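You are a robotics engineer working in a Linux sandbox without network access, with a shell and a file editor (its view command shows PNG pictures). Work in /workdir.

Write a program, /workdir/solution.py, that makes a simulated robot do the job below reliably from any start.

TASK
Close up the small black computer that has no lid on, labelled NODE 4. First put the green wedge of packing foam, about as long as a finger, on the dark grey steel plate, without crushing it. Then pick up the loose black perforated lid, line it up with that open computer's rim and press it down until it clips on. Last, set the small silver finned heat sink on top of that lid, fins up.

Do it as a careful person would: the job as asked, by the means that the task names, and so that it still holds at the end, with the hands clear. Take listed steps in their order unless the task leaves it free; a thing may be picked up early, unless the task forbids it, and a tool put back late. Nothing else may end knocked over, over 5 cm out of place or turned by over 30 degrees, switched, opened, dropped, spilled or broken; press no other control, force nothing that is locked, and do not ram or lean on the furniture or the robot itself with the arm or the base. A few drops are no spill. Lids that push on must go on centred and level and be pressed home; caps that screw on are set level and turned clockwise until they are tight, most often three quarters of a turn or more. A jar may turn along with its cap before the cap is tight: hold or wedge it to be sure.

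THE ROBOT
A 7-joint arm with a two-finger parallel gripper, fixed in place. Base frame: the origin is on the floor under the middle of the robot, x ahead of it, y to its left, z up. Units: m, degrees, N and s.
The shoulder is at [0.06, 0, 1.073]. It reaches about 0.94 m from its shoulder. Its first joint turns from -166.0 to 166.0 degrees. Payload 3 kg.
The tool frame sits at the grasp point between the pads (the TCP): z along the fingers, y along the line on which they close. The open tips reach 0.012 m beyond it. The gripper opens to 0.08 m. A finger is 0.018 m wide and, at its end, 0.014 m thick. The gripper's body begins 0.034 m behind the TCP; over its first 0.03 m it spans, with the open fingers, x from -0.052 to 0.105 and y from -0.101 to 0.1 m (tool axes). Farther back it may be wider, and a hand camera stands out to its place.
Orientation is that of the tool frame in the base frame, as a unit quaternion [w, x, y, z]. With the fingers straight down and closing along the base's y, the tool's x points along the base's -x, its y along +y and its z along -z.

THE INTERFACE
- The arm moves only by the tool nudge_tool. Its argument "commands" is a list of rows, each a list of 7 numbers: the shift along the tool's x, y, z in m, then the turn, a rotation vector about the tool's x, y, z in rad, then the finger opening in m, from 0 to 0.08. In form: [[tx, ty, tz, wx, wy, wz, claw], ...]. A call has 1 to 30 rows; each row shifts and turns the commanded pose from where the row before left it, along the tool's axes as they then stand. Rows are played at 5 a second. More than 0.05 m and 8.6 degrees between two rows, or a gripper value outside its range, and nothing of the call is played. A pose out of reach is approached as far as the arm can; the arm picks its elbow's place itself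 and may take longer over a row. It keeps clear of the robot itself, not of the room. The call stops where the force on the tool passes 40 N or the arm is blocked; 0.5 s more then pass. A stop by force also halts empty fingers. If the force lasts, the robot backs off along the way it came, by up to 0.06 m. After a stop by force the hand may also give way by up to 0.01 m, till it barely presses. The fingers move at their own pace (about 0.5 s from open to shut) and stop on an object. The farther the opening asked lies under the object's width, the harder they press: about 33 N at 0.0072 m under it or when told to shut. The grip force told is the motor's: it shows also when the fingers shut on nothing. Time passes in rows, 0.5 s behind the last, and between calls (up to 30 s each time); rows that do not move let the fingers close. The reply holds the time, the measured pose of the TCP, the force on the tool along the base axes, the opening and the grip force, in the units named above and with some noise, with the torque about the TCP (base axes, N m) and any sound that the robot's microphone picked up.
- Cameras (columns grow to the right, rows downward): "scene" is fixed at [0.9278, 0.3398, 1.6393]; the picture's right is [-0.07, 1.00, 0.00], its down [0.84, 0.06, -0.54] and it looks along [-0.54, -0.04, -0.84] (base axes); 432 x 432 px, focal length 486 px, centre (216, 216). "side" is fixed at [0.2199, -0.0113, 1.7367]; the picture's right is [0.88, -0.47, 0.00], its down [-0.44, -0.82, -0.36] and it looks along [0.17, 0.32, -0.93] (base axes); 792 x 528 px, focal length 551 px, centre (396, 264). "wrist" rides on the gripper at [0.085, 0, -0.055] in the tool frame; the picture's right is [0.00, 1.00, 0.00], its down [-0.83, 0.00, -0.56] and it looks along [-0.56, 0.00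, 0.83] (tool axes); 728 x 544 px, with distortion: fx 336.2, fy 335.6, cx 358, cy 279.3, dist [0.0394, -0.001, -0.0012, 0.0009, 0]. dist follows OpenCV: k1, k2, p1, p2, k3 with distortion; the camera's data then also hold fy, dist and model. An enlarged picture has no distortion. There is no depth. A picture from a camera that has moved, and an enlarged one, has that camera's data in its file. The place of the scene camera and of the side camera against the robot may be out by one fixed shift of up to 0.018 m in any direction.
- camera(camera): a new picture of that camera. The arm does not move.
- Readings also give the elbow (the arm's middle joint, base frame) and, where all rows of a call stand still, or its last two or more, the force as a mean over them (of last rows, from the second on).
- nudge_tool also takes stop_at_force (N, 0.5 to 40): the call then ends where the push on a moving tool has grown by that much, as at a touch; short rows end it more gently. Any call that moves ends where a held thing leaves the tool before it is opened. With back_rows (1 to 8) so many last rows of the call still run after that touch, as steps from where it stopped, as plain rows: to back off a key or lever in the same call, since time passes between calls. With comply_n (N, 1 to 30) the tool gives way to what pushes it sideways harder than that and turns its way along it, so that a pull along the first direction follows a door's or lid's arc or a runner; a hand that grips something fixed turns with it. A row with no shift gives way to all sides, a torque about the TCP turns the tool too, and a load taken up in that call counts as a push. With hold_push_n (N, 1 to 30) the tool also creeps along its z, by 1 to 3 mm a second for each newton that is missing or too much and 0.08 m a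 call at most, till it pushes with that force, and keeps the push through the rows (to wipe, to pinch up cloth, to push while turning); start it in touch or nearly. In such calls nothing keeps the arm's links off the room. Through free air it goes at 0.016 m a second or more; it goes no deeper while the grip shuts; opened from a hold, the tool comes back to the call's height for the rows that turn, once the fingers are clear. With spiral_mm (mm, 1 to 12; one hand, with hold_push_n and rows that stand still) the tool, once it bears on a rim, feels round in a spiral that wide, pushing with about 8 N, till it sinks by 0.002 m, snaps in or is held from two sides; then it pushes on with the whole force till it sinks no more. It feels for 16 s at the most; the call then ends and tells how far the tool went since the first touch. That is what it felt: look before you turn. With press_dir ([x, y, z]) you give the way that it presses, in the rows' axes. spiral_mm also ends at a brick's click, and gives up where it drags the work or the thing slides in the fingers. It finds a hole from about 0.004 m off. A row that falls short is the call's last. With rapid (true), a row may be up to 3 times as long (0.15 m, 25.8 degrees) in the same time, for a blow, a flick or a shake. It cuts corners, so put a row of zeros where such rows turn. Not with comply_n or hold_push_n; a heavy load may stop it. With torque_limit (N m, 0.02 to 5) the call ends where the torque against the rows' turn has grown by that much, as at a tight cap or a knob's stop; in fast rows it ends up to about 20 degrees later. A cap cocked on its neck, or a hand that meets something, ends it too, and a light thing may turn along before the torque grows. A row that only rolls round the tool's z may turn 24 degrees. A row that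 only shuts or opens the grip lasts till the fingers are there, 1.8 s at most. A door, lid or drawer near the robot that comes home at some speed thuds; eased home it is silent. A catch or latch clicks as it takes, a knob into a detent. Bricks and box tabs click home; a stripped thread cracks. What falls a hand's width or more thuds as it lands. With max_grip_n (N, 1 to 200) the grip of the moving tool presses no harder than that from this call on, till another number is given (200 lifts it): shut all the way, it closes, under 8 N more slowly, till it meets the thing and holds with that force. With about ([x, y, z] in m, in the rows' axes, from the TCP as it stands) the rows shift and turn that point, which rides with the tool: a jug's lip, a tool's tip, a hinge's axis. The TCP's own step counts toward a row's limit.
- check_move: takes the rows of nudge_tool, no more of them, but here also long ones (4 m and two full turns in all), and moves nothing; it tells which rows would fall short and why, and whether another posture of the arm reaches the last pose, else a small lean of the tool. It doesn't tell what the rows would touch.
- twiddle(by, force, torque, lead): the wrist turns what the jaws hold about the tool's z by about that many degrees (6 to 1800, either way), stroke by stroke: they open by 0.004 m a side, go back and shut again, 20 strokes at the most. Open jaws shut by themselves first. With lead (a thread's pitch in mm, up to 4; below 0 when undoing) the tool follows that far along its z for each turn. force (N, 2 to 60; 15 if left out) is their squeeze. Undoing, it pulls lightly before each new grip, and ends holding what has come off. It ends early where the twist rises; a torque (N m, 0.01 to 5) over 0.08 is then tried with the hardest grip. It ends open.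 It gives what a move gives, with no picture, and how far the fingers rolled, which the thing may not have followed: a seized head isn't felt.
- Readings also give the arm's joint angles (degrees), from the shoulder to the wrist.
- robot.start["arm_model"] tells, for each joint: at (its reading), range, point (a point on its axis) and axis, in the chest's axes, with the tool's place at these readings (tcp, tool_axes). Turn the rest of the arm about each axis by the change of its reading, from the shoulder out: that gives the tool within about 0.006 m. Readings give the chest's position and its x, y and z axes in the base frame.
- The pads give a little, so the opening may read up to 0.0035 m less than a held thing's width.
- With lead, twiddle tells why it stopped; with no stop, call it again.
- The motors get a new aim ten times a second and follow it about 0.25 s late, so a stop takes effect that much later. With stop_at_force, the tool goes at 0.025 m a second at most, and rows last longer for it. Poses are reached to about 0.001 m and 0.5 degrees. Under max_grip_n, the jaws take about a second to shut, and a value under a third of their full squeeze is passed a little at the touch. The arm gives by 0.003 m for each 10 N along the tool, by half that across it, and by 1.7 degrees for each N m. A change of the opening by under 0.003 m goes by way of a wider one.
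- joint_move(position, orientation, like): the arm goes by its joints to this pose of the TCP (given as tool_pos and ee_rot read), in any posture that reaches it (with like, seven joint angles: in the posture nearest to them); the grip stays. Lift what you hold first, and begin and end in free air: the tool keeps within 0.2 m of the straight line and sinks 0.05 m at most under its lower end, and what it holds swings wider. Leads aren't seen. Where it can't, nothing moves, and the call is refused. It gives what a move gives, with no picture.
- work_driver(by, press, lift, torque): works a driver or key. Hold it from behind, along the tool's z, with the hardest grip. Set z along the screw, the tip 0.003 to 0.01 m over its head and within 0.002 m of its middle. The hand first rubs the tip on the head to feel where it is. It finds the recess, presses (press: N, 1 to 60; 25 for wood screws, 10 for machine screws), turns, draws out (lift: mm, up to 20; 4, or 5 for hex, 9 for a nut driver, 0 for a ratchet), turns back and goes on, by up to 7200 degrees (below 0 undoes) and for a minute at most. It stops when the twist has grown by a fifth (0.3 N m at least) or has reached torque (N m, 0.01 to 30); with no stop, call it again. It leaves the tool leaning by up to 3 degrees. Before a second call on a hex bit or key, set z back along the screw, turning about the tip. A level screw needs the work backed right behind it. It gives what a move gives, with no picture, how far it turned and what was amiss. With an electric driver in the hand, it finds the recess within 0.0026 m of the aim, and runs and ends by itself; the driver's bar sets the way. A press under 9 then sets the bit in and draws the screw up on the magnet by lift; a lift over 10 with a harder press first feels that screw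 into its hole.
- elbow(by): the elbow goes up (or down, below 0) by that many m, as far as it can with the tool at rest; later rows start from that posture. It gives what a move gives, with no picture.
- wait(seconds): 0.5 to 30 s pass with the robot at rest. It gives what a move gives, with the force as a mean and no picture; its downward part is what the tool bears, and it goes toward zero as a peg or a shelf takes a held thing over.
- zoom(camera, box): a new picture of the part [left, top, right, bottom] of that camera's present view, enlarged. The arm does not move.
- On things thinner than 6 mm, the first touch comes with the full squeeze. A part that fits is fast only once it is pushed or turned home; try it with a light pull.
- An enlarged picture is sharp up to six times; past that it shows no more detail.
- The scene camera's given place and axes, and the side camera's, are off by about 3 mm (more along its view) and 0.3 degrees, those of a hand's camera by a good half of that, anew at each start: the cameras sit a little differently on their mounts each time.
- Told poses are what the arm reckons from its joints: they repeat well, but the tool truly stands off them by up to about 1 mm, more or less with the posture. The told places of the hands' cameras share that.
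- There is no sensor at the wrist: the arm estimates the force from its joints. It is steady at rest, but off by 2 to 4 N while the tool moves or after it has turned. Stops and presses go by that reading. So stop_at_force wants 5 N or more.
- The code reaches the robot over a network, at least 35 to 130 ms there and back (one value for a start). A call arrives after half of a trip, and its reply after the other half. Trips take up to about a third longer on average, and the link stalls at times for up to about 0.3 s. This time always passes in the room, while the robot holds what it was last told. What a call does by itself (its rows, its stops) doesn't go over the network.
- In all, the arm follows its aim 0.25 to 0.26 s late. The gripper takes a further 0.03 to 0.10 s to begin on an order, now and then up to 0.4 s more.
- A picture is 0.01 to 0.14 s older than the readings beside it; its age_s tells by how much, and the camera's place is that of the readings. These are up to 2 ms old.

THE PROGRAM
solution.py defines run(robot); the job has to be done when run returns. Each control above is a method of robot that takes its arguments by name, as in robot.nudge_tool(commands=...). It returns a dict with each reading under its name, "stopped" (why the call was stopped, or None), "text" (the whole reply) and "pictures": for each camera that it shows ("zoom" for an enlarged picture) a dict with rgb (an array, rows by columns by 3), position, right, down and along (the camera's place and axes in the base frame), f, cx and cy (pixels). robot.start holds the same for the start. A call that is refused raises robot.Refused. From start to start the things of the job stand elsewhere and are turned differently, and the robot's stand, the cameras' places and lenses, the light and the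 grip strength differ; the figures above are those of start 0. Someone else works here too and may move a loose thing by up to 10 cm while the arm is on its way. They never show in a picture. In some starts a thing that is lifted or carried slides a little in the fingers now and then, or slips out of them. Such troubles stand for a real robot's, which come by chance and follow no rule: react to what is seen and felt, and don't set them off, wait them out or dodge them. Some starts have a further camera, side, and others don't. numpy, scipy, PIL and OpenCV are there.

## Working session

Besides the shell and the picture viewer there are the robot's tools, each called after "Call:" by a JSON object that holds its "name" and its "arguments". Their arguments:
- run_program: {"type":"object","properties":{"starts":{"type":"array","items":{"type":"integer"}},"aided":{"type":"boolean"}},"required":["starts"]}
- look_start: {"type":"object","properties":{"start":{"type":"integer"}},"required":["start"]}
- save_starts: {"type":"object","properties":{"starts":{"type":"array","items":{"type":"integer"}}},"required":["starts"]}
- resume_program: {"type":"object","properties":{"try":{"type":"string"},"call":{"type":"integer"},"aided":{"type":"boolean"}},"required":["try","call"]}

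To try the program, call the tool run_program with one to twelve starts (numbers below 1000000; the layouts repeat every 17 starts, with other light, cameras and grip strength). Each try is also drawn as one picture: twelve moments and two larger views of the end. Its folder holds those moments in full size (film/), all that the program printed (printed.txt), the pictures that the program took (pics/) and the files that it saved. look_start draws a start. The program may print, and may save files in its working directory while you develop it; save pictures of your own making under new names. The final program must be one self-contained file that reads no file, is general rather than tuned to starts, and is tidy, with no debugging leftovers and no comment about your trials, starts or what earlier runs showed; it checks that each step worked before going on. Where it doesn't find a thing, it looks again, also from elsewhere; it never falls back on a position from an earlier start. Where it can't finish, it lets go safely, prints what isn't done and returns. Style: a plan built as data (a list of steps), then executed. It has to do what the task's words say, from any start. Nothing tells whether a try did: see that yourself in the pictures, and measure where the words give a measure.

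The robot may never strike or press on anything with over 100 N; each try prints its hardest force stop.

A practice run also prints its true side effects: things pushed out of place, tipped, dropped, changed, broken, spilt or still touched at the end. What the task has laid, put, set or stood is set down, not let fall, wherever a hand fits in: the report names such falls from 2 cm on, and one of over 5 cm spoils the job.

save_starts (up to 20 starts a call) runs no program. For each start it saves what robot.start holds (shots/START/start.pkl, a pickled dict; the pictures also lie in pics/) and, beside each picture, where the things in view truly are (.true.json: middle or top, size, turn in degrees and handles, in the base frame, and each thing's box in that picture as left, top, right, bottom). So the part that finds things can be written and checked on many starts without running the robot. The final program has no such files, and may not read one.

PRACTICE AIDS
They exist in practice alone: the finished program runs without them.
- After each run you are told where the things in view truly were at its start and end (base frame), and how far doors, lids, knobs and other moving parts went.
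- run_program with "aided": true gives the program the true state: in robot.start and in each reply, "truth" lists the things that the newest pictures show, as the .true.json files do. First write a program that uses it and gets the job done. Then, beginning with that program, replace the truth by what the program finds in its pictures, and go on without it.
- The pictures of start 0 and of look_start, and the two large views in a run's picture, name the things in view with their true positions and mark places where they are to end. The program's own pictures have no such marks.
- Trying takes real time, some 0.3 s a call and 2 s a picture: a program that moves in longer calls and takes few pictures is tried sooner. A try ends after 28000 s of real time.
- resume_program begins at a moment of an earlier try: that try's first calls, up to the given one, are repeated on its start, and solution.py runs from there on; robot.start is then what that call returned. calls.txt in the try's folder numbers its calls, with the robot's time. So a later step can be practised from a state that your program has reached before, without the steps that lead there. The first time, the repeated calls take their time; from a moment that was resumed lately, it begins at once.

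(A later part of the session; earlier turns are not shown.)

```bash
cd /workdir && wc src/*.py && sed -n 1,420p src/b_act.py
```

```text
  523  2963 24139 src/a_see.py
 1005  5603 50148 src/b_act.py
   74   556  4326 src/z_dev.py
 1602  9122 78613 total


# ---------------------------------------------------------------------------------- the arm

class Setback(Exception):
    """Something did not go as meant; the step has to start over."""
    cost = 1


class Missing(Setback):
    """A search from all sides has failed; it is not worth repeating often."""
    cost = 7

    def __init__(self, thing):
        super().__init__(f"the {thing.name} is nowhere to be seen")


UNUSABLE_PICTURE = (ValueError, IndexError, cv2.error)     # what a fit to a useless picture may raise

FINGERTIP = 0.012                  # how far the tips reach beyond the TCP
FINGER = (0.018, 0.014)            # a fingertip's width and thickness
PALM = 0.034                       # how far the gripper's body lies behind the TCP
PALM_OUTLINE = np.array([(x, y, -PALM) for x in (-0.03, 0.03) for y in (-0.1, -0.05, 0.05, 0.1)]
                        + [(0.105, y, -PALM) for y in (-0.025, 0.025)])
WIDE_OPEN = 0.08
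FULL_SQUEEZE = 200                 # as a limit on the grip, this means none
WRIST_BEHIND, WRIST_INWARD = 0.207, 0.088      # where the wrist joint lies from the TCP
WRIST_SPAN = (0.235, 0.714)        # how near to the shoulder and how far from it the wrist can be
TWIST_RANGE = (-110.0, 200.0)      # the hand's yaw against the direction from the shoulder
# Edges of a finger's dark pad in the tool frame (mm, y counted from the pad's face): two ends and
# the direction to the brighter side. They show where the wrist camera really sits.
PAD_EDGES = np.array([[(8.03, 1.17, 9.75), (7.58, 7.3, 10.29), (1, 0, 1)],
                      [(8.97, 9.42, 5.06), (9.21, 9.37, -6.99), (0, 1, 0)],
                      [(5.7, 8.06, -6.28), (-6.59, 7.97, -6.39), (0, 1, 0)],
                      [(-8.76, 2.22, -5.72), (-8.43, 8.29, -6.07), (-1, 0, -1)],
                      [(-8.81, 0.21, -7.77), (-8.43, -0.03, -0.85), (0, -1, 0)]]) / 1000


def fingers_down(yaw):
    """Tool axes with the fingers straight down and the wrist camera looking toward yaw."""
    return turn(yaw * UP) @ np.diag([-1.0, 1.0, -1.0])


def raised(pose, height):
    return Pose(pose.p + height * UP, pose.R)


class Arm:
    """Moves, grips and pictures in terms of poses."""

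    def __init__(self, robot):
        self.robot = robot
        start = robot.start
        self.shoulder = (np.array(start["chest position"])
                         + np.array(start["arm_model"]["point"][0]) @ np.array(start["chest axes"]))
        self.opening = WIDE_OPEN
        self.holding = self.held_width = self.pose = None
        self.snapped = False       # a clip was heard to snap in, and not to pop out since
        self._note(start)
        wrist = start["pictures"].get("wrist") or robot.camera(camera="wrist")["pictures"]["wrist"]
        self.tool_from_lens = View(wrist).pose.inverse().carry(self.pose)
        self.lens_shift, self.cast = np.zeros(3), 0.0

    def _note(self, reply):
        w, x, y, z = reply["ee_rot"]
        self.came_from = self.pose
        self.pose = Pose(np.array(reply["tool_pos"]), Rotation.from_quat([x, y, z, w]).as_matrix())
        self.width, self.joints = reply["width"], reply["joint angles"]
        heard = str(reply.get("heard"))
        self.snapped = "snap" in heard or (self.snapped and "pop" not in heard)
        stopped = reply.get("stopped")
        if self.holding and ("left the tool" in (stopped or "") or not self.feels_load()):
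            raise Setback(f"the fingers lost their hold on the {self.holding.name}")
        return stopped

    def feels_load(self):
        """The fingers stay told to shut, so they close as soon as the load is gone."""
        return self.width > 0.5 * self.held_width

    # ---- looking

    def look(self):
        """A view from the wrist, with the fingers blanked out."""
        view = self.bare_look().balance(self.cast)
        for side in (1, -1):
            view.hide(self.pose.place([
                (flank * x, side * (self.width / 2 + y), z) for flank in (1, -1)
                for x, y, z in ((0.0105, -0.001, 0.0135), (0.0105, 0.015, 0.0135),
                                (0.012, -0.001, -0.036), (0.012, 0.03, -0.036))]))
        return view

    def bare_look(self):
        view = View(self.robot.camera(camera="wrist")["pictures"]["wrist"])
        self.pose = view.pose.carry(self.tool_from_lens)
        view.eye = view.eye + self.pose.R @ self.lens_shift
        return view

    def find_lens(self, views):
        """Correct the wrist camera's place, in these views too, by where it sees the finger pads."""
        edges = np.concatenate([(PAD_EDGES + np.outer((1, 1, 0), (0, self.width / 2, 0))) * (1, side, 1)
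                                for side in (1, -1)])
        points = np.linspace(edges[:, 0], edges[:, 1], 8, axis=1).reshape(-1, 3)
        bright = unit(np.repeat(edges[:, 2], 8, axis=0))

        def fit_from(guess):
            def model(view, offsets):
                tool = view.pose.carry(self.tool_from_lens)
                return tool.place(points - guess - offsets), bright @ tool.R.T, True
            offsets, share = fit_edges(views, model, (0.003,) * 3, (16, 10, 6, 3))
            return share, guess + offsets

        share, shift = best(map(fit_from, 0.004 * np.r_[np.zeros((1, 3)), np.eye(3), -np.eye(3)]))
        if share < 0.5:
            raise Setback("the wrist camera does not make out the finger pads")
        self.lens_shift = self.lens_shift + shift
        for view in views:
            view.eye = view.eye + view.pose.carry(self.tool_from_lens).R @ shift

    # ---- poses

    def bearing(self, point):
        return heading(point - self.shoulder)

    def around(self, bearing, radius, z):
        return at_height(self.shoulder + radius * turn(bearing * UP)[:, 0], z)

    def twist(self, pose):
        low = np.mean(TWIST_RANGE) - 180
        return (pose.yaw + 180 - self.bearing(pose.p) - low) % 360 + low

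    def can_reach(self, places, slack=0.05):
        radius = apart(places, self.shoulder)
        return (0.2 < radius) & (radius < 0.85 + slack) & (places[..., 0] > -0.15)

    def hand(self, point, yaw):
        """The fingers-down pose at point. It leans no more than the reach demands, and rather so
        that both fingers stay equally high."""
        upright = fingers_down(yaw)
        leans = grid(np.zeros(3), 20, 1.0).reshape(-1, 3)
        wrists = point + turn(leans @ upright.T) @ (WRIST_BEHIND * UP)
        spans = np.hypot(apart(wrists, self.shoulder) - WRIST_INWARD, wrists[:, 2] - self.shoulder[2])
        beyond = np.abs(spans - np.clip(spans, *WRIST_SPAN))
        return Pose(point, upright @ turn(leans[np.lexsort((leans ** 2 @ (4, 1, 0), beyond))[0]]))

    def strain(self, pose):
        """0 for a pose in the middle of the last joint's range, over 1 beyond its ends."""
        return abs(self.twist(pose) - np.mean(TWIST_RANGE)) / (np.ptp(TWIST_RANGE) / 2)

    # ---- moving

    def play(self, steps, **options):
        """Play steps (shift and turn in the tool's axes); returns why they stopped, if they did."""
        rows = [[*map(float, step), float(self.opening)] for step in steps]
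        for first in range(0, len(rows), 30):
            stopped = self._note(self.robot.nudge_tool(commands=rows[first:first + 30], **options))
            if stopped:
                return stopped
        return None

    def follow(self, points, axes, pace, **options):
        """Go through closely spaced poses in rows no longer than pace."""
        turns = Rotation.from_matrix(axes[:-1].transpose(0, 2, 1) @ axes[1:]).magnitude()
        lengths = np.linalg.norm(np.diff(points, axis=0), axis=1)
        effort = np.r_[0, np.cumsum(np.maximum(lengths / pace, np.degrees(turns) / 7) + 1e-9)]
        marks = np.linspace(0, effort[-1], int(np.ceil(effort[-1])) + 1)
        poses = [Pose(np.array([np.interp(mark, effort, column) for column in points.T]), R)
                 for mark, R in zip(marks, Slerp(effort, Rotation.from_matrix(axes))(marks).as_matrix())]
        steps = [a.inverse().carry(b) for a, b in zip(poses, poses[1:])]
        rows = [(*step.p, *Rotation.from_matrix(step.R).as_rotvec()) for step in steps]
        return self.play(rows + [np.zeros(6)], **options)

    def line(self, goal, pace=0.02, **options):
        return self.follow(np.array([self.pose.p, goal.p]), np.array([self.pose.R, goal.R]), pace, **options)

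    def go(self, goal, tolerance=0.002, pace=0.02):
        """Go straight to a pose in free air and make sure that the hand is there."""
        for _ in range(3):
            if self.line(goal, pace):
                raise Setback("the hand met something on its way")
            if apart(self.pose.p, goal.p) < tolerance and abs(self.pose.p[2] - goal.p[2]) < 0.002:
                return
        if np.linalg.norm(self.pose.p - goal.p) > tolerance + 0.004:
            raise Setback("the hand does not get where it has to")

    def feel_down(self, goal):
        """Go down to goal, the last part slowly; True if the hand touched something on the way."""
        near = raised(goal, 0.012)
        if self.pose.p[2] > near.p[2] + 0.004 and self.line(near, 0.003, stop_at_force=6):
            return True
        return bool(self.line(goal, 0.001, stop_at_force=6))

    def swing(self, goal, floor):
        """Go round the base to goal, never lower than floor(places) between the two ends."""
        ends = [(self.bearing(pose.p), apart(pose.p, self.shoulder), pose.p[2], self.twist(pose),
                 *np.degrees(Rotation.from_matrix(pose.R @ fingers_down(pose.yaw + 180).T).as_rotvec()))
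                for pose in (self.pose, goal)]
        path = np.linspace(*ends, 60)
        points = np.array([self.around(*row[:3]) for row in path])
        points[:, 2] = np.maximum(points[:, 2], floor(points))
        axes = np.array([turn(row[4:]) @ fingers_down(row[0] + row[3]) for row in path])
        if self.follow(np.r_[[self.pose.p], points, [goal.p]], np.r_[axes[:1], axes, axes[-1:]], 0.03):
            raise Setback("the hand met something on its way")
        if np.linalg.norm(self.pose.p - goal.p) > 0.003:
            self.go(goal)

    def unwind(self, z):
        """Work close to the base swings the elbow aside; bring it back over the hand."""
        bearing = self.bearing(self.pose.p)
        if abs(self.joints[0] - bearing) < 35:
            return
        self.line(Pose(at_height(self.pose.p, z), self.pose.R), 0.04)
        point = self.around(bearing, max(0.42, apart(self.pose.p, self.shoulder)), z)
        x, y, z, w = Rotation.from_matrix(self.pose.R).as_quat().tolist()
        like = [float(bearing), 20, 0, 110, 0, 50, -float(self.twist(self.pose))]
        self._note(self.robot.joint_move(position=point.tolist(), orientation=[w, x, y, z], like=like))

    def push(self, force, rows=6, **options):
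        """Stand still and push along the fingers with that force."""
        self.play([np.zeros(6)] * rows, hold_push_n=force, **options)

    def press(self, force):
        """Push on what the hand touches and ease off again; returns how far that has gone down."""
        touched = self.pose.p[2]
        self.push(force)
        self.push(2)
        return touched - self.pose.p[2]

    def grip(self, force=FULL_SQUEEZE):
        """Shut the fingers with no more than that force and let them come to rest."""
        self.opening = 0.0
        self.play([np.zeros(6)], max_grip_n=force)
        self.play([np.zeros(6)] * 3)

    def still_holds(self):
        """Whether the load is felt in most of a few readings at rest."""
        thing, self.holding, felt = self.holding, None, 0
        for _ in range(3):
            self.play([np.zeros(6)])
            felt += self.feels_load()
        self.holding = thing if felt > 1 else None
        return felt > 1

    def release(self, opening):
        self.holding, self.opening = None, min(opening, WIDE_OPEN)
        self.play([np.zeros(6)] * 2)


# ---------------------------------------------------------------------------------- the job

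LID_DEPTH = 0.0045                 # what the clipped lid adds to the computer's height
LID_PERCH = 0.0033                 # how high a loose lid's middle lies over the rim
FOAM_OPENING, FOAM_SQUEEZE = 0.042, 3
WIPING_DENT, ROLLING_DENT = 0.0035, 0.005      # how far a fingertip sinks into the foam to move it
SINK_OPENING = 0.046
CLIP_FORCE = 24
OVER_BENCH, OVER_MAT = 0.033, 0.022    # room left under the hand and its load on the way
# How far a thing may be off, along and about its own axes, when its outline is fitted.
LOOSE = (0.005, 0.005, 0.005, 5, 5, 3)
LEVEL = (0.005, 0.005, 0.005, 0.01, 0.01, 3)
STANDING = (0.004, 0.004, 0.0003, 0.01, 0.01, 1)
PINCHED = (0.005, 0.0003, 0.003, 0.5, 8, 0.5)


class Job:
    """What is known of the bench in this run, and the actions of the plan."""

    def __init__(self, robot):
        self.robot, self.arm = robot, Arm(robot)
        self.cameras = [name for name in ("scene", "side") if name in robot.start["pictures"]]
        self.middle = None         # of the work, where the scene camera points
        self.bench = None          # height of its top
        self.mat = None
        self.case = None           # the open computer, its x axis pointing away from its free end
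        self.last_seen = {}        # poses by the things' names
        self.in_hand = None        # pose of the held thing in the tool frame
        self.lid_misses, self.lined_up_before = 0, False
        self.wedge_clearance = 0.004   # of the fingertips over the rim; less once the wedge has sunk in

    # ---- heights and room

    @property
    def rim(self):
        return self.case.p[2] + CASE.shape.height / 2

    @property
    def mat_top(self):
        return self.case.p[2] - CASE.shape.height / 2

    def over_case(self, places, margin=0.0):
        return CASE.shape.covers(self.case.inverse().place(places), margin)

    def ground(self, places, margin=0.002):
        """The height of the bench, the mat or the open computer's rim under these places, with
        the mat and the computer taken to be larger by the margin."""
        return np.where(self.over_case(places, margin), self.rim,
                        np.where(self.mat.gap(places) < margin, self.mat_top, self.bench))

    def fingertips(self, hand, opening):
        """The corners of both fingertips."""
        return hand.place([(x * FINGER[0] / 2, side * (opening / 2 + y), FINGERTIP)
                           for x in (1, -1) for side in (1, -1) for y in (0, FINGER[1])])

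    def with_tips_at(self, z, hand, opening):
        """The hand raised or lowered so that its lowest fingertip is at that height."""
        return raised(hand, z - self.fingertips(hand, opening)[:, 2].min())

    def crowding(self, hand, opening):
        """How much of the hand would be in the mat or in what stands on it; 0 if it is clear."""
        tips, palm = self.fingertips(hand, opening), hand.place(PALM_OUTLINE)
        tips_in = (tips[:, 2] < self.ground(tips) - 0.006) * (0.002 - self.mat.gap(tips))
        palm_in = (palm[:, 2] < self.rim + 2 * LID_DEPTH) * np.maximum(-0.032 - self.mat.gap(palm), 0)
        return 100 * (tips_in.sum() + palm_in.sum() / 2)

    def best_hand(self, point, yaws, opening):
        """Of the hands at point with these yaws, the best for room, level fingers and little strain."""
        def cost(hand):
            strain = self.arm.strain(hand)
            return 100 * (strain > 1) + self.crowding(hand, opening) + 4 * abs(hand.R[2, 1]) + strain / 2
        return min((self.arm.hand(point, yaw) for yaw in yaws), key=cost)

    def front(self):
        """The direction from the computer, square to its length, to the robot's side."""
        return min((side * self.case.R[:, 1] for side in (1, -1)),
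                   key=lambda way: apart(self.case.p + 0.15 * way, self.arm.shoulder))

    def porch(self):
        """A place on the open bench in front of the computer: between the two there is only mat."""
        places = self.case.p + np.outer(np.arange(0, 0.5, 0.005), self.front())
        return at_height(places[np.argmax(self.mat.gap(places) > 0.11)], self.bench)

    def cruise(self, places):
        """The lowest height at which the hand and its load pass safely over these places."""
        if self.case is None:
            return self.bench + 0.13
        depth = FINGERTIP
        if self.arm.holding:
            depth = max(depth, self.in_hand.place(self.arm.holding.shape.vertices)[:, 2].max())
        return depth + np.interp(self.mat.gap(places), (0.06, 0.11), (self.rim + OVER_MAT, self.bench + OVER_BENCH))

    def travel(self, goal):
        if not self.arm.holding and apart(goal.p, self.arm.pose.p) > 0.12:
            self.arm.unwind(self.bench + 0.2)
        self.arm.swing(goal, self.cruise)

    def pass_porch(self, axes):
        """Loads go to and from the computer this way, and so never over the other devices."""
        porch = self.porch()
        self.travel(Pose(at_height(porch, self.cruise(porch)), axes))

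    def back_off(self, height):
        self.arm.line(raised(self.arm.pose, height))

    # ---- finding things

    def levels(self):
        """The heights on which a loose thing may have come to lie."""
        return self.bench, self.mat_top, self.rim + LID_DEPTH / 2

    def may_lie(self, view, places, level):
        """Whether a thing seen at these places can be lying on that level."""
        behind_case = self.over_case(view.aim(self.rim + 0.005, places)) & (level < self.rim)
        return ((self.ground(places, 0.004) < level + 0.005) & (self.ground(places, 0.008) > level - 0.005)
                & ~behind_case)

    def sightings(self, thing, camera):
        """Rough poses of a thing in a new picture of a camera, the likeliest first."""
        view = self.look() if camera == "wrist" else View(self.robot.camera(camera=camera)["pictures"][camera])
        enough = thing.enough
        if thing is SINK:
            found, enough = self.sink_sightings(view, camera), FAINT_FINS
        elif thing is CASE:
            found = spot(view, CASE, self.bench + 0.035, self.arm.can_reach, 0.0)
        else:
            found = spot(view, thing, self.bench + thing.shape.height / 2, self.on_bench, 0.0)
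        return [(view, pose) for score, pose in found if score > enough and self.arm.can_reach(pose.p, 0)][:2]

    def on_bench(self, places):
        return self.arm.can_reach(places) & (self.mat.gap(places) > 0)

    def sink_sightings(self, view, camera):
        """Fins show only in enlarged pictures: go through the bench patch by patch, beginning
        where something small differs from its surroundings."""
        places = grid(UP * (self.bench + SINK.shape.height / 2), 1.0, 0.005)
        colours = np.where(self.on_bench(places)[..., None], view.colours(places), np.nan)
        tone = coolness(colours) + np.abs(darkness(colours) - local_mean(darkness(colours), 20)) / 3
        odd = local_mean(tone, 5) - local_mean(tone, 20)
        found = []
        for place in peaks(places, odd / (local_mean(np.abs(odd), 30) + 0.005), 0.1, 24):
            patch = view
            if camera != "wrist":
                half = min(0.12 / view.grain(place), 100)
                middle = np.clip(view.pixels(place), half, np.array(view.rgb.shape[1::-1]) - half - 1)
                box = [int(edge) for edge in (*(middle - half), *(middle + half))]
                patch = View(self.robot.zoom(camera=camera, box=box)["pictures"]["zoom"])
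            found.append(spot_sink(patch, place, 0.11))
            if found[-1][0] > SINK.enough + 0.1:
                break
        return sorted(found, key=lambda entry: -entry[0])

    def leads(self, thing):
        """Where to look for a thing: where it was last seen, then wherever a camera shows
        something like it, with the arm in one place after another."""
        if thing.name in self.last_seen:
            yield None, self.last_seen[thing.name]
        for camera in self.cameras:
            yield from self.sightings(thing, camera)
        if thing in (WEDGE, LID, SINK):
            yield None, self.case
        bearing = self.arm.bearing(self.middle)
        for aside, radius in ((45, 0.45), (0, 0.4), (-45, 0.45), (-25, 0.68), (25, 0.68)):
            self.travel(self.arm.hand(self.arm.around(bearing + aside, radius, self.bench + 0.2), bearing + aside))
            for camera in self.cameras + ["wrist"]:
                yield from self.sightings(thing, camera)

    def find(self, thing, measure):
        """Bring the hand over a thing and return its pose as measure(view, guess) gives it."""
        tried = []
        for _, guess in self.leads(thing):
            if sum(apart(guess.p, place) < 0.04 for place in tried) > 1:
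                continue
```

```bash
cd /workdir && sed -n 420,720p src/b_act.py
```

```text
                continue
            tried.append(guess.p)
            rises = (0.02, 0.04) if self.arm.holding else (0.055, 0.07)
            for aside, rise in zip((0, 90), rises):
                point = at_height(guess.p, self.cruise(guess.p) + rise)
                self.travel(self.best_hand(point, guess.yaw + aside + np.array([0, 180]), WIDE_OPEN))
                pose = measure(self.look(), guess)
                if pose and self.arm.can_reach(pose.p, 0):
                    self.last_seen[thing.name] = pose
                    return pose
        raise Missing(thing)

    def close_in(self, thing, measure, grasp):
        """Hover just over a thing once two looks agree on it, following it if it has been moved.
        Returns its pose and the hand that grasp(pose) gives for it."""
        self.arm.opening = WIDE_OPEN
        pose = self.find(thing, measure)
        for _ in range(6):
            hand = grasp(pose)
            top = max(pose.place(thing.shape.vertices)[:, 2].max(),
                      self.ground(self.fingertips(hand, WIDE_OPEN), 0.01).max(),
                      self.rim - PALM if self.mat.gap(pose.p) < 0.11 else self.bench)
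            hover = self.with_tips_at(top + 0.018, hand, WIDE_OPEN)
            self.travel(hover)
            before, from_near = pose, measure(self.look(), pose)
            pose = self.last_seen[thing.name] = from_near or self.find(thing, measure)
            hand = grasp(pose)
            if apart(pose.p, before.p) < 0.008 and hand.R[:, 0] @ hover.R[:, 0] > 0.97:
                if not from_near:
                    self.travel(hover)
                self.arm.go(Pose(at_height(hand.p, hover.p[2]), hand.R))
                return pose, hand
        raise Setback(f"the {thing.name} does not stay where it was seen")

    def measure_plate(self, view, guess):
        """A close view may show only part of it, so a little less likeness will do."""
        seed = Pose(at_height(guess.p, self.bench + PLATE.shape.height / 2), guess.R)
        score, pose = search([view], PLATE, [seed], 0.04, 0.0, yaw=12)
        return pose if score > 0.9 * PLATE.enough else None

    def measure_wedge(self, view, guess):
        """The foam is only a little greener than the mat, so the mat's green is taken out of the
        picture wherever it is the backdrop."""
        places = grid(at_height(guess.p, self.bench), 0.3, 0.01)
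        mat = places[self.mat.gap(places) < 0.008]
        case = self.case.place(CASE.shape.vertices)
        backdrop = view.silhouette(np.r_[mat, mat + (self.mat_top - self.bench) * UP, case]) & ~view.silhouette(case)
        view.balance(0.8 * MAT_GREEN * backdrop)
        seeds = []
        for level in self.levels():
            places = grid(at_height(guess.p, level + 0.007), 0.15, 0.004)
            foam = local_mean(foam_colour(view.colours(places)), 6) > 0.6
            seeds += list(places[foam & self.may_lie(view, places, level)])
        if not seeds:
            return None
        score, pose = best(search([view], WEDGE, [Pose(seed, turn((roll, 0, 0))) for seed in seeds],
                                  0.005, 0.004, tilt=8, count=400) for roll in (0, 90, 180, 270))
        return pose if score > WEDGE.enough else None

    def measure_lid(self, view, guess):
        def nearby(places):
            return (apart(places, guess.p) < 0.15) & (self.mat.gap(places) > 0)
        seeds = [pose for _, pose in spot(view, LID, self.bench + 0.005, nearby, 0.01, 2)]
        if not seeds:
            return None
        score, pose = search([view], LID, seeds, 0.008, 0.012, yaw=12, tilt=14, count=500)
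        share, pose = refine([view], LID.shape, pose, LOOSE, (14, 8, 4, 3))
        return pose if min(score, share) > LID.enough else None

    def measure_fallen_lid(self, views):
        """A lid that lies on the computer or just before it. Black on black, it shows only where
        it juts out, or else by hiding the green board."""
        is_open = any(self.looks_open(view) for view in views)
        squared = Pose(at_height(self.case.p, self.rim + LID_PERCH), self.case.R)
        blacks = [np.nanmedian(darkness(view.colours(grid(squared.p, 0.03, 0.002)))) for view in views]
        for view in views:
            view.hide(self.case.place(CASE.shape.vertices))
        on_rim = cover_overhang(views, blacks, squared)
        if not is_open:
            return on_rim
        _, leaning = best(search(views, LID, [self.leaning_lid(distance, slope)], 0.01, 0.002, 15, 6, 200)
                          for distance in (0.045, 0.07, 0.095) for slope in (0, 30))
        juts_out = apart(on_rim.p, squared.p) > 0.015
        fits = []
        for seed, doubt, credit in [(leaning, LOOSE, 0.0)] + ([(on_rim, STANDING, 0.15)] if juts_out else []):
            share, pose = refine(views, LID.shape, seed, doubt, (14, 8, 4, 3))
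            score = np.mean([likeness(view, LID, pose.p[None], pose.R[None], 0.002) for view in views])
            fits.append((min(score, share) + credit, pose))
        score, pose = best(fits)
        return pose if score > 0.52 else None

    def leaning_lid(self, distance, slope):
        """The lid that far in front of the computer, sloping down to whatever is under its front edge."""
        way = self.front()
        axes, middle = turn(slope * np.cross(UP, way)), self.case.p + distance * way
        to_edge = axes @ way * LID.shape.width / 2 * (slope > 0)
        return Pose(at_height(middle, self.ground(middle + to_edge) + 0.002 - to_edge[2]), axes @ self.case.R)

    def looks_open(self, view):
        return search([view], CASE, [self.case], 0.002, 0.0, yaw=1, count=60)[0] > CASE.enough

    def measure_sink(self, view, guess):
        levels = self.levels() if self.mat.gap(guess.p) < 0.1 else [self.bench]
        score, pose = best(spot_sink(view, at_height(guess.p, level + SINK.shape.height / 2), 0.13)
                           for level in levels)
        return pose if score > SINK.enough else None

    # ---- holding things

    @property
    def load(self):
        return self.arm.pose.carry(self.in_hand)

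    def look(self):
        """A view from the wrist, with the load blanked out."""
        view = self.arm.look()
        if self.arm.holding:
            vertices = self.arm.holding.shape.vertices
            view.hide(self.load.place(vertices + 0.001 * np.sign(vertices)))
        return view

    def take(self, thing, pose):
        """Note that the closed fingers hold the thing, which is at pose."""
        self.arm.holding, self.arm.held_width = thing, self.arm.width
        self.in_hand = self.arm.pose.inverse().carry(pose)

    def lift(self):
        self.arm.line(raised(self.arm.pose, max(0.0, self.cruise(self.arm.pose.p) - self.arm.pose.p[2])), 0.01)

    def set_down(self, hand):
        """Lower the load until it touches or the hand is at that pose, let go and draw back."""
        thing, self.arm.holding = self.arm.holding, None
        self.arm.feel_down(hand)
        self.last_seen[thing.name] = self.load
        self.arm.release(self.arm.width + 0.022)
        self.back_off(0.065)

    # ---- getting one's bearings

    def measure_bench(self):
        """Its height follows from two wrist pictures taken a little apart."""
        arm, scene = self.arm, View(self.robot.start["pictures"]["scene"])
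        heights = arm.shoulder[2] - np.arange(0.15, 0.45, 0.004)
        self.middle = scene.aim(np.median(heights))
        bearing, z = arm.bearing(self.middle), max(arm.pose.p[2], arm.shoulder[2] - 0.07)
        radius = np.clip(apart(self.middle, arm.shoulder), 0.45, 0.6)
        views = []
        for aside in (-9, 9):
            arm.swing(arm.hand(arm.around(bearing + aside, radius, z), bearing), lambda _: z)
            views.append(arm.bare_look())
        arm.find_lens(views)
        z, agreement = surface_height(views, arm.around(bearing, radius + 0.03, 0), heights)
        if agreement < 0.3:
            raise Setback("the bench top cannot be made out")
        self.bench = z

    def measure_case(self):
        for wide, guess in self.leads(CASE):
            point = at_height(guess.p, self.bench + 0.15)
            self.travel(min((self.arm.hand(point, guess.yaw + half) for half in (0, 180)), key=self.arm.strain))
            view = self.arm.look()
            score, case = search([view], CASE, [guess], 0.02, 0.012, count=500)
            if score < CASE.enough:
                continue
            self.arm.cast += green_cast(view, case)
            beyond = grid(np.array([CASE.shape.length / 2 + 0.03, 0, -CASE.shape.height / 2]), 0.012, 0.004)
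            ahead, behind = ((greenness(view.colours(case.place(beyond * (end, 1, 1)))) > 0.02).sum()
                             for end in (1, -1))
            if ahead > behind:
                case = Pose(case.p, turn(180 * UP) @ case.R)
            views = []
            for height in (0.11, 0.075):
                self.arm.swing(self.arm.hand(case.p + height * UP, case.yaw), lambda _: self.bench)
                views.append(self.arm.look())
            _, case = search(views, CASE, [case], 0.004, 0.004, yaw=3)
            share, case = refine(views, CASE.shape, case, LEVEL)
            if share > 0.4:
                self.case = case
                if self.mat is None:
                    self.mat = Mat(wide, guess, case.p)
                    self.mat.trim(views[0], case, self.front())
                return
        raise Missing(CASE)

    # ---- the foam wedge

    def spot_plate(self):
        """Know roughly where it is, so as not to search for it with the wedge in hand."""
        for _, guess in self.leads(PLATE):
            self.last_seen[PLATE.name] = guess
            return
        raise Missing(PLATE)

    def level_under(self, wedge):
        if self.over_case(wedge.p, 0.02) and wedge.p[2] > self.rim - 0.006:
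            return self.rim
        return self.mat_top if wedge.p[2] > self.mat_top + 0.002 else self.bench

    def wedge_grasp(self, wedge):
        """Across the wedge's thick part. The fingers dip into the computer only where they cannot
        catch its wall between them."""
        hand = self.best_hand(wedge.p + 0.008 * UP, wedge.yaw + np.array([0, 180]), FOAM_OPENING)
        level, clearance = self.level_under(wedge), self.wedge_clearance
        if level < self.rim:
            clearance = -0.002
        elif not self.over_case(self.fingertips(hand, FOAM_OPENING - 2 * FINGER[1]), 0.0).all():
            clearance = max(clearance, 0.001)
        return self.with_tips_at(level + clearance, hand, FOAM_OPENING)

    def pick_wedge(self):
        arm = self.arm
        self.last_seen.setdefault(WEDGE.name, self.case)
        wedge, hand = self.close_in(WEDGE, self.measure_wedge, self.wedge_grasp)
        on_case = self.level_under(wedge) == self.rim
        if not on_case and self.crowding(hand, FOAM_OPENING):
            self.draw_wedge_clear(wedge)
            raise Setback("the foam wedge lay where the fingers could not get round it")
        arm.release(FOAM_OPENING)
        if arm.feel_down(hand):
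            self.back_off(0.002 if on_case else 0.001)
        arm.grip(FOAM_SQUEEZE)
        if not 0.008 < arm.width < 0.032:
            self.wedge_clearance = max(self.wedge_clearance - 0.0025, -0.008)
            raise Setback("the fingers missed the foam wedge")
        self.wedge_clearance = min(self.wedge_clearance, 0.0015)
        self.take(WEDGE, wedge)
        self.lift()

    def draw_wedge_clear(self, wedge):
        """Wipe it toward the open bench with the fingertips pressed lightly on its top. If it lies
        on its side, they press on its outer half only, so that it can roll over."""
        arm, way = self.arm, self.front()
        point, height, distance = wedge.p, WEDGE.shape.height, 0.11 - self.mat.gap(wedge.p)
        if wedge.tilt > 45:
            across = unit(np.cross(UP, wedge.R[:, 0]))
            way = across * np.sign(across @ way)
            point = wedge.place((-0.006, 0, 0)) + way * FINGER[0] / 2
            height, distance = WEDGE.shape.width, 0.035
        hand = arm.hand(at_height(point, max(arm.pose.p[2], self.rim + 0.02)), heading(-way))
        self.travel(hand)
        arm.release(0.004)
        if arm.feel_down(self.with_tips_at(self.level_under(wedge) + height - WIPING_DENT, hand, 0.004)):
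            arm.line(raised(arm.pose, -WIPING_DENT), 0.001, stop_at_force=12)
        arm.line(Pose(arm.pose.p + distance * way, hand.R), 0.004, stop_at_force=12)
        self.last_seen[WEDGE.name] = Pose(arm.pose.p, wedge.R)
        self.back_off(0.02)

    def carry_wedge(self):
        """Squeezed foam that slips may shoot off lengthwise, so it travels in line with the bench."""
        def cost(hand):
            strain = max(arm.strain(hand), arm.strain(Pose(arm.pose.p, hand.R)))
            return 100 * (strain > 1) - hand.R[:, 0] @ arm.pose.R[:, 0]

        arm, guess = self.arm, self.last_seen[PLATE.name]
        point = at_height(guess.p, self.cruise(guess.p) + 0.02)
        hand = min((arm.hand(point, self.case.yaw + half) for half in (0, 180)), key=cost)
        if self.mat.gap(arm.pose.p) < 0:
            self.pass_porch(hand.R)
        self.travel(hand)
        self.last_seen[PLATE.name] = self.measure_plate(self.look(), guess) or self.find(PLATE, self.measure_plate)

    def lay_wedge(self):
        arm, plate = self.arm, self.last_seen[PLATE.name]
        hand = arm.hand(plate.p + FINGERTIP * UP, arm.pose.yaw + 180)
        if hand.tilt > 2:
            hand = self.best_hand(hand.p, arm.bearing(plate.p) + np.array([0, 180]), FOAM_OPENING)
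        overhang = max(self.in_hand.p[2] + WEDGE.shape.height / 2 - FINGERTIP - 0.004, 0.002)
        hand = self.with_tips_at(self.bench + PLATE.shape.height + overhang, hand, FOAM_OPENING)
        self.travel(raised(hand, 0.014))
        self.set_down(hand)

    def check_wedge(self):
        """It must lie wholly on the plate. If a fall has turned it over, it is rolled back."""
        self.arm.release(WIDE_OPEN)
        for _ in range(8):
            view = self.look()
            wedge = self.measure_wedge(view, self.last_seen[WEDGE.name])
            plate = self.measure_plate(view, self.last_seen[PLATE.name])
            if not (wedge and plate):
                raise Setback("the foam wedge is not to be seen on the plate")
            if not PLATE.shape.covers(plate.inverse().place(wedge.place(WEDGE.shape.vertices))).all():
                raise Setback("the foam wedge is not wholly on the plate")
            wedge = self.wedge_at_rest([view], wedge)
            if wedge.R[2, 2] < 0.5:
                self.travel(self.best_hand(self.arm.pose.p, wedge.yaw + np.array([90, -90]), WIDE_OPEN))
                wedge = self.wedge_at_rest([view, self.look()], wedge)
            self.last_seen[WEDGE.name] = wedge
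            if wedge.R[2, 2] > 0.5:
                return
            self.roll_wedge(wedge, plate)
        print("The foam wedge is on the plate, but may not be the same way up as it was.")

    def wedge_at_rest(self, views, wedge):
        """The wedge on the plate, lying on that one of its four faces which suits the views best."""
        top = self.bench + PLATE.shape.height
        heights = (WEDGE.shape.height, WEDGE.shape.width) * 2
        seeds = [Pose(at_height(wedge.p, top + height / 2), turn((90 * quarters, 0, 0)))
                 for quarters, height in enumerate(heights)]
        return best(search(views, WEDGE, [seed], 0.008, 0.001, count=400) for seed in seeds)[1]

    def roll_wedge(self, wedge, plate):
```

```bash
cd /workdir && sed -n 720,1010p src/b_act.py
```

```text
    def roll_wedge(self, wedge, plate):
        """Roll it a quarter turn about its length, by one fingertip pressed lightly on its top."""
        way = np.cross(UP, wedge.R[:, 0])
        if way @ (-wedge.R[:, 2] if wedge.tilt > 45 else plate.p - wedge.p) < 0:
            way = -way
        corners = wedge.place(WEDGE.shape.vertices)
        width, height = np.ptp(corners @ way), np.ptp(corners[:, 2])
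        hinge = wedge.place((-0.006, 0, 0)) + (width * way - height * UP) / 2
        spoke = (height - ROLLING_DENT) * UP - 0.36 * height * way
        tips = hinge + turn(np.outer(np.linspace(0, 75, 16), np.cross(UP, way))) @ spoke
        points = np.r_[tips, [tips[-1] + 0.015 * way]] - WIDE_OPEN / 2 * way + FINGERTIP * UP
        hand = self.best_hand(points[0], wedge.yaw + np.array([0, 180]), WIDE_OPEN)
        self.travel(raised(hand, 0.012))
        self.arm.go(raised(hand, 0.008), 0.001)
        self.arm.line(hand, 0.002, stop_at_force=12)
        points = np.r_[[self.arm.pose.p], points]
        self.arm.follow(points, np.array([hand.R] * len(points)), 0.002, stop_at_force=12)
        self.back_off(0.055)

    # ---- the lid

    def lid_grasp(self, lid):
        point = lid.p + (FINGERTIP - LID.shape.height / 2) * UP
        return self.best_hand(point, lid.yaw + np.array([0, 180]), WIDE_OPEN)

    def look_for_fallen_lid(self):
        """Its pose if it was lost near the computer and lies there, from two sides."""
        if LID.name not in self.last_seen or apart(self.last_seen[LID.name].p, self.case.p) > 0.2:
            return None
        self.arm.opening, views = WIDE_OPEN, []
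        for way in (-self.front(), self.case.R[:, 0]):
            self.travel(self.arm.hand(self.case.p + 0.03 * self.front() + 0.1 * UP, heading(way)))
            views.append(self.look())
        return self.measure_fallen_lid(views)

    def pick_lid(self):
        arm = self.arm
        lid = self.look_for_fallen_lid()
        if lid:
            hand = self.lid_grasp(lid)
            self.travel(Pose(at_height(hand.p, self.rim + 0.04), hand.R))
        else:
            lid, hand = self.close_in(LID, self.measure_lid, self.lid_grasp)
        if self.over_case(lid.p, 0.003):
            if arm.feel_down(raised(hand, -0.001 * min(self.lid_misses, 2))):
                raise Setback("the fingers do not come down beside the lid")
        elif lid.tilt > 4 or lid.p[2] > self.bench + 0.01 or self.crowding(hand, WIDE_OPEN):
            self.draw_lid(lid, self.front())
            raise Setback("the lid lay where the fingers could not get round it")
        elif self.lid_misses > 1:
            self.lid_misses = 0
            along = self.case.R[:, 0]
            self.draw_lid(lid, along * np.sign(along @ (lid.p - self.last_seen[PLATE.name].p)))
            raise Setback("something beside the lid may be in the fingers' way")
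        elif not arm.feel_down(raised(hand, -0.006)) or arm.pose.p[2] > hand.p[2] + 0.006:
            self.lid_misses += 1
            raise Setback("the fingers do not come down beside the lid")
        arm.grip()
        if arm.snapped:
            raise Setback("the lid snapped in as the fingers took it")
        if abs(arm.width - LID.shape.width) > 0.005:
            self.lid_misses += 1
            raise Setback("the fingers missed the lid")
        self.lid_misses, self.lined_up_before = 0, False
        self.take(LID, arm.pose.carry(Pose((FINGERTIP - LID.shape.height / 2) * UP, fingers_down(0).T)))
        self.lift()
        self.check_lid_held()

    def draw_lid(self, lid, way):
        """Draw the lid that way to where there is more room: if it leans, with the fingertips
        behind it, and if it lies flat, with the fingertips on top."""
        arm, front = self.arm, self.front()
        top = lid.place(LID.shape.vertices)[:, 2].max()
        behind = LID.shape.width / 2 * np.cos(np.radians(lid.tilt)) + 0.015 if lid.tilt > 12 else 0.0
        if top < self.rim + 0.005:
            behind = min(behind, (lid.p - self.case.p) @ front - CASE.shape.width / 2 - 0.013)
        hand = arm.hand(at_height(lid.p - behind * front, arm.pose.p[2]), heading(-front))
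        self.travel(hand)
        arm.release(0.02)
        floor = max(self.ground(self.fingertips(hand, 0.02)).max() + 0.0015, top - 0.012)
        on_top = arm.feel_down(Pose(at_height(hand.p, floor + FINGERTIP - (0 if behind > 0 else 0.004)), hand.R))
        if on_top and arm.pose.p[2] - FINGERTIP > self.rim - 0.003:
            raise Setback("the lid is not felt where it was seen")
        distance = 0.05 if behind > 0 else max(0.05, 0.115 - self.mat.gap(lid.p))
        goal = Pose(arm.pose.p + distance * way, hand.R)
        if on_top:
            arm.line(goal, distance / 28, hold_push_n=6)
            arm.push(2, 2)
        else:
            arm.line(goal, 0.004, stop_at_force=8)
        self.back_off(0.02)

    def check_lid_held(self):
        """Measure how the lid sits in the fingers now."""
        view = self.arm.look()
        view.hide(self.case.place(np.minimum(CASE.shape.vertices[:4] * (0.93, 0.93, 1), (0, 1, 1))))
        share, lid = 0, None
        for pitch in (0, 12, -12, 24, -24):
            for slide in (0, 0.009, -0.009, 0.018, -0.018):
                if share < 0.85:
                    seed = self.in_hand.carry(Pose(np.array([slide, 0, 0]), turn((0, pitch, 0))))
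                    fit = refine([view], LID.shape, self.arm.pose.carry(seed), PINCHED, (24, 12, 6, 3))
                    share, lid = best([(share, lid), fit])
        if share < 0.5:
            raise Setback("the lid cannot be made out in the fingers")
        self.take(LID, lid)

    def seat(self):
        """The hand that puts the held lid squarely on the rim."""
        lid = Pose(at_height(self.case.p, self.rim + LID.shape.height / 2), self.case.R)
        return lid.carry(self.in_hand.inverse())

    def seat_lid(self):
        """Line it up with the rim, press it in and let go. If it does not go in, it is lined up once
        more; after that it is let go all the same, as the fingertips may be bearing on the rim."""
        arm = self.arm
        if not self.over_case(arm.pose.p):
            self.pass_porch(self.seat().R)
        self.travel(raised(self.seat(), 0.024))
        self.check_lid_held()
        share, case = refine([self.look()], CASE.shape, self.case, STANDING, (12, 6, 3))
        if share < 0.5:
            self.put_aside()
            self.measure_case()
            raise Setback("the open computer was not where it had been")
        self.case = case
        arm.go(raised(self.seat(), 0.007), 0.0008)
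        arm.holding = None
        arm.feel_down(raised(self.seat(), -0.005))
        if arm.press(CLIP_FORCE) < 0.0006 and not (arm.snapped or self.lined_up_before):
            arm.holding, self.lined_up_before = LID, True
            raise Setback("the lid did not go into the rim")
        self.last_seen[LID.name] = self.load
        self.back_off(0.0008)
        arm.release(WIDE_OPEN)
        self.back_off(0.018)

    def press_lid_home(self):
        """A lid can stay short of its clips while the fingers hold it, so press on its top."""
        arm = self.arm
        hand = Pose(at_height(self.case.p, self.rim + LID_DEPTH + FINGERTIP), arm.pose.R)
        arm.release(LID.shape.width / 2)
        if arm.feel_down(raised(hand, -0.005)):
            arm.press(CLIP_FORCE)
        self.back_off(0.05)
        arm.release(WIDE_OPEN)
        if not arm.snapped:
            raise Setback("the lid did not snap in")

    def measure_closed_case(self, view):
        expected = raised(self.case, LID.shape.height / 2)
        score, found = search([view], CLOSED, [expected], 0.03, 0.0, yaw=10)
        share, box = best(refine([view], CLOSED.shape, seed, STANDING) for seed in (expected, found))
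        if score < CLOSED.enough or share < 0.65:
            raise Setback("the computer is not to be seen with its lid flush")
        self.case = Pose(at_height(box.p, self.case.p[2]), box.R)

    def check_lid(self):
        """The computer must now be a plain black box that shows nothing of its green board."""
        self.travel(self.arm.hand(self.case.p + 0.075 * UP, self.case.yaw))
        view = self.look()
        self.measure_closed_case(view)
        if self.looks_open(view):
            raise Setback("the computer is still open")

    # ---- the heat sink

    def sink_grasp(self, sink):
        """On the flat outer fins, unless the other way round gives more room or more level fingers.
        Where there is room for neither, the fingers close along the edge of the mat."""
        def cost(hand):
            askew = abs(np.sin(np.radians(2 * (hand.yaw - sink.yaw))))
            return self.crowding(hand, SINK_OPENING) + max(abs(hand.R[2, 1]), 2 * askew, 0.08)

        tips = sink.p[2] - SINK.shape.height / 2 + 0.0025
        choices = sink.yaw + np.array([0, 180]), sink.yaw + np.array([90, 270]), [heading(-self.front())]
        hands = [self.best_hand(at_height(sink.p, tips + FINGERTIP), yaws, SINK_OPENING) for yaws in choices]
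        return self.with_tips_at(tips, min(hands, key=cost), SINK_OPENING)

    def pick_sink(self):
        arm = self.arm
        sink, hand = self.close_in(SINK, self.measure_sink, self.sink_grasp)
        arm.release(SINK_OPENING)
        arm.feel_down(hand)
        if arm.pose.p[2] > hand.p[2] + 0.005:
            raise Setback("the fingers do not come down beside the heat sink")
        arm.grip()
        if not 0.8 < arm.width / SINK.shape.width < 1.45:
            raise Setback("the fingers missed the heat sink")
        self.take(SINK, sink)
        self.lift()

    def perch(self):
        """The hand that stands the held heat sink on the middle of the lid."""
        point = at_height(self.case.p, self.rim + LID_DEPTH + SINK.shape.height / 2)
        hand = self.arm.hand(point, self.case.yaw)
        return Pose(hand.place(-self.in_hand.p), hand.R)

    def set_sink_down(self):
        if not self.over_case(self.arm.pose.p):
            self.pass_porch(self.perch().R)
        self.travel(raised(self.perch(), 0.019))
        self.measure_closed_case(self.look())
        self.arm.go(raised(self.perch(), 0.008))
        self.set_down(raised(self.perch(), -0.006))

    def check_sink(self):
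        sink = self.measure_sink(self.look(), self.case)
        if not (sink and sink.p[2] > self.rim and self.over_case(sink.place(SINK.shape.vertices)).all()):
            raise Setback("the heat sink does not stand on the lid with its fins up")

    # ---- setbacks and ending

    def recover(self):
        """Take stock after a setback: keep what is still held, and get the hand clear."""
        arm, thing = self.arm, self.arm.holding
        way_back = arm.came_from.p - arm.pose.p
        if thing and not arm.still_holds():
            overrun = unit(way_back) * min(np.linalg.norm(way_back), 0.08)
            self.last_seen[thing.name] = Pose(self.load.p + overrun, self.load.R)
        if not arm.holding or (thing is LID and arm.snapped):
            arm.release(arm.width + 0.015)
        if self.bench is not None:
            self.lift()

    def put_aside(self):
        """Set the load, if there is one, on the open bench."""
        if self.arm.holding:
            self.pass_porch(self.arm.pose.R)
            self.set_down(Pose(self.porch() + (FINGERTIP - 0.003) * UP, self.arm.pose.R))

    def withdraw(self):
        if self.case is not None:
            self.travel(Pose(self.porch() + 0.22 * UP, self.arm.pose.R))


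# ---------------------------------------------------------------------------------- the plan

# fetch takes the step's thing into the hand; it is left out of a new try while the thing is held.
# patience is how much the step's setbacks may cost before the job is given up.
# achieved tells whether the step's aim was reached in spite of a setback.
Step = namedtuple("Step", "what fetch actions patience achieved", defaults=[lambda job: False])

PLAN = [
    Step("measure the bench", None, [Job.measure_bench], 3),
    Step("find the open computer", None, [Job.measure_case], 8),
    Step("find the steel plate", None, [Job.spot_plate], 8),
    Step("put the foam wedge on the steel plate", Job.pick_wedge,
         [Job.carry_wedge, Job.lay_wedge, Job.check_wedge], 28),
    Step("clip the lid onto the open computer", Job.pick_lid, [Job.seat_lid, Job.press_lid_home], 20,
         achieved=lambda job: job.arm.snapped),
    Step("see that the lid is on", None, [Job.check_lid], 3),
    Step("set the heat sink on the lid, fins up", Job.pick_sink, [Job.set_sink_down, Job.check_sink], 20),
    Step("take the hand away", None, [Job.withdraw], 2),
]
GIVE_UP = Step("let go and take the hand away", None, [Job.put_aside, Job.withdraw], 3)


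def carry_out(job, step):
    """Run a step, over again after each setback; True once it went through."""
    spent = 0
    while spent < step.patience:
        try:
            if spent or step is GIVE_UP:
                job.recover()
                if step.achieved(job):
                    return True
            if step.fetch and not job.arm.holding:
                step.fetch(job)
            for action in step.actions:
                action(job)
            return True
        except (Setback, job.robot.Refused, *UNUSABLE_PICTURE) as setback:
            print(f"Setback while trying to {step.what}: {setback}")
            spent += getattr(setback, "cost", 1)
    return False


def run(robot):
    job = Job(robot)
    for number, step in enumerate(PLAN):
        if not carry_out(job, step):
            carry_out(job, GIVE_UP)
            print("Not done: " + "; ".join(left.what for left in PLAN[number:]) + ".")
            return
    print("Done: the wedge is on the plate, the lid is clipped on and the heat sink stands on it.")
```

```bash
cd /workdir && cp -r src dev/src_066 && cp solution.py dev/final_066.py && grep -n -i -E "truth|pickle|open\(|imwrite|debug|trial|earlier|start [0-9]" solution.py; md5sum solution.py
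```

```text
381:    def misses(trial):
383:            ((view.pixels(model(view, trial)[0][used]) - pixels[used]) * normals[used]).sum(1)
393:        offsets = least_squares(lambda trial: np.r_[soften(misses(trial), reach / 6), trial / doubt],
410:        trial = moved(offsets)
411:        points, outward, on_outline = shape.outline(trial.inverse().place(view.eye)[None])
412:        return trial.place(points[0]), outward[0] @ trial.R.T, on_outline[0]
1015:        is_open = any(self.looks_open(view) for view in views)
1041:    def looks_open(self, view):
1405:        if self.looks_open(view):
b0ea6c7badba5f3b6b7fe0cc8a3d1350  solution.py
```

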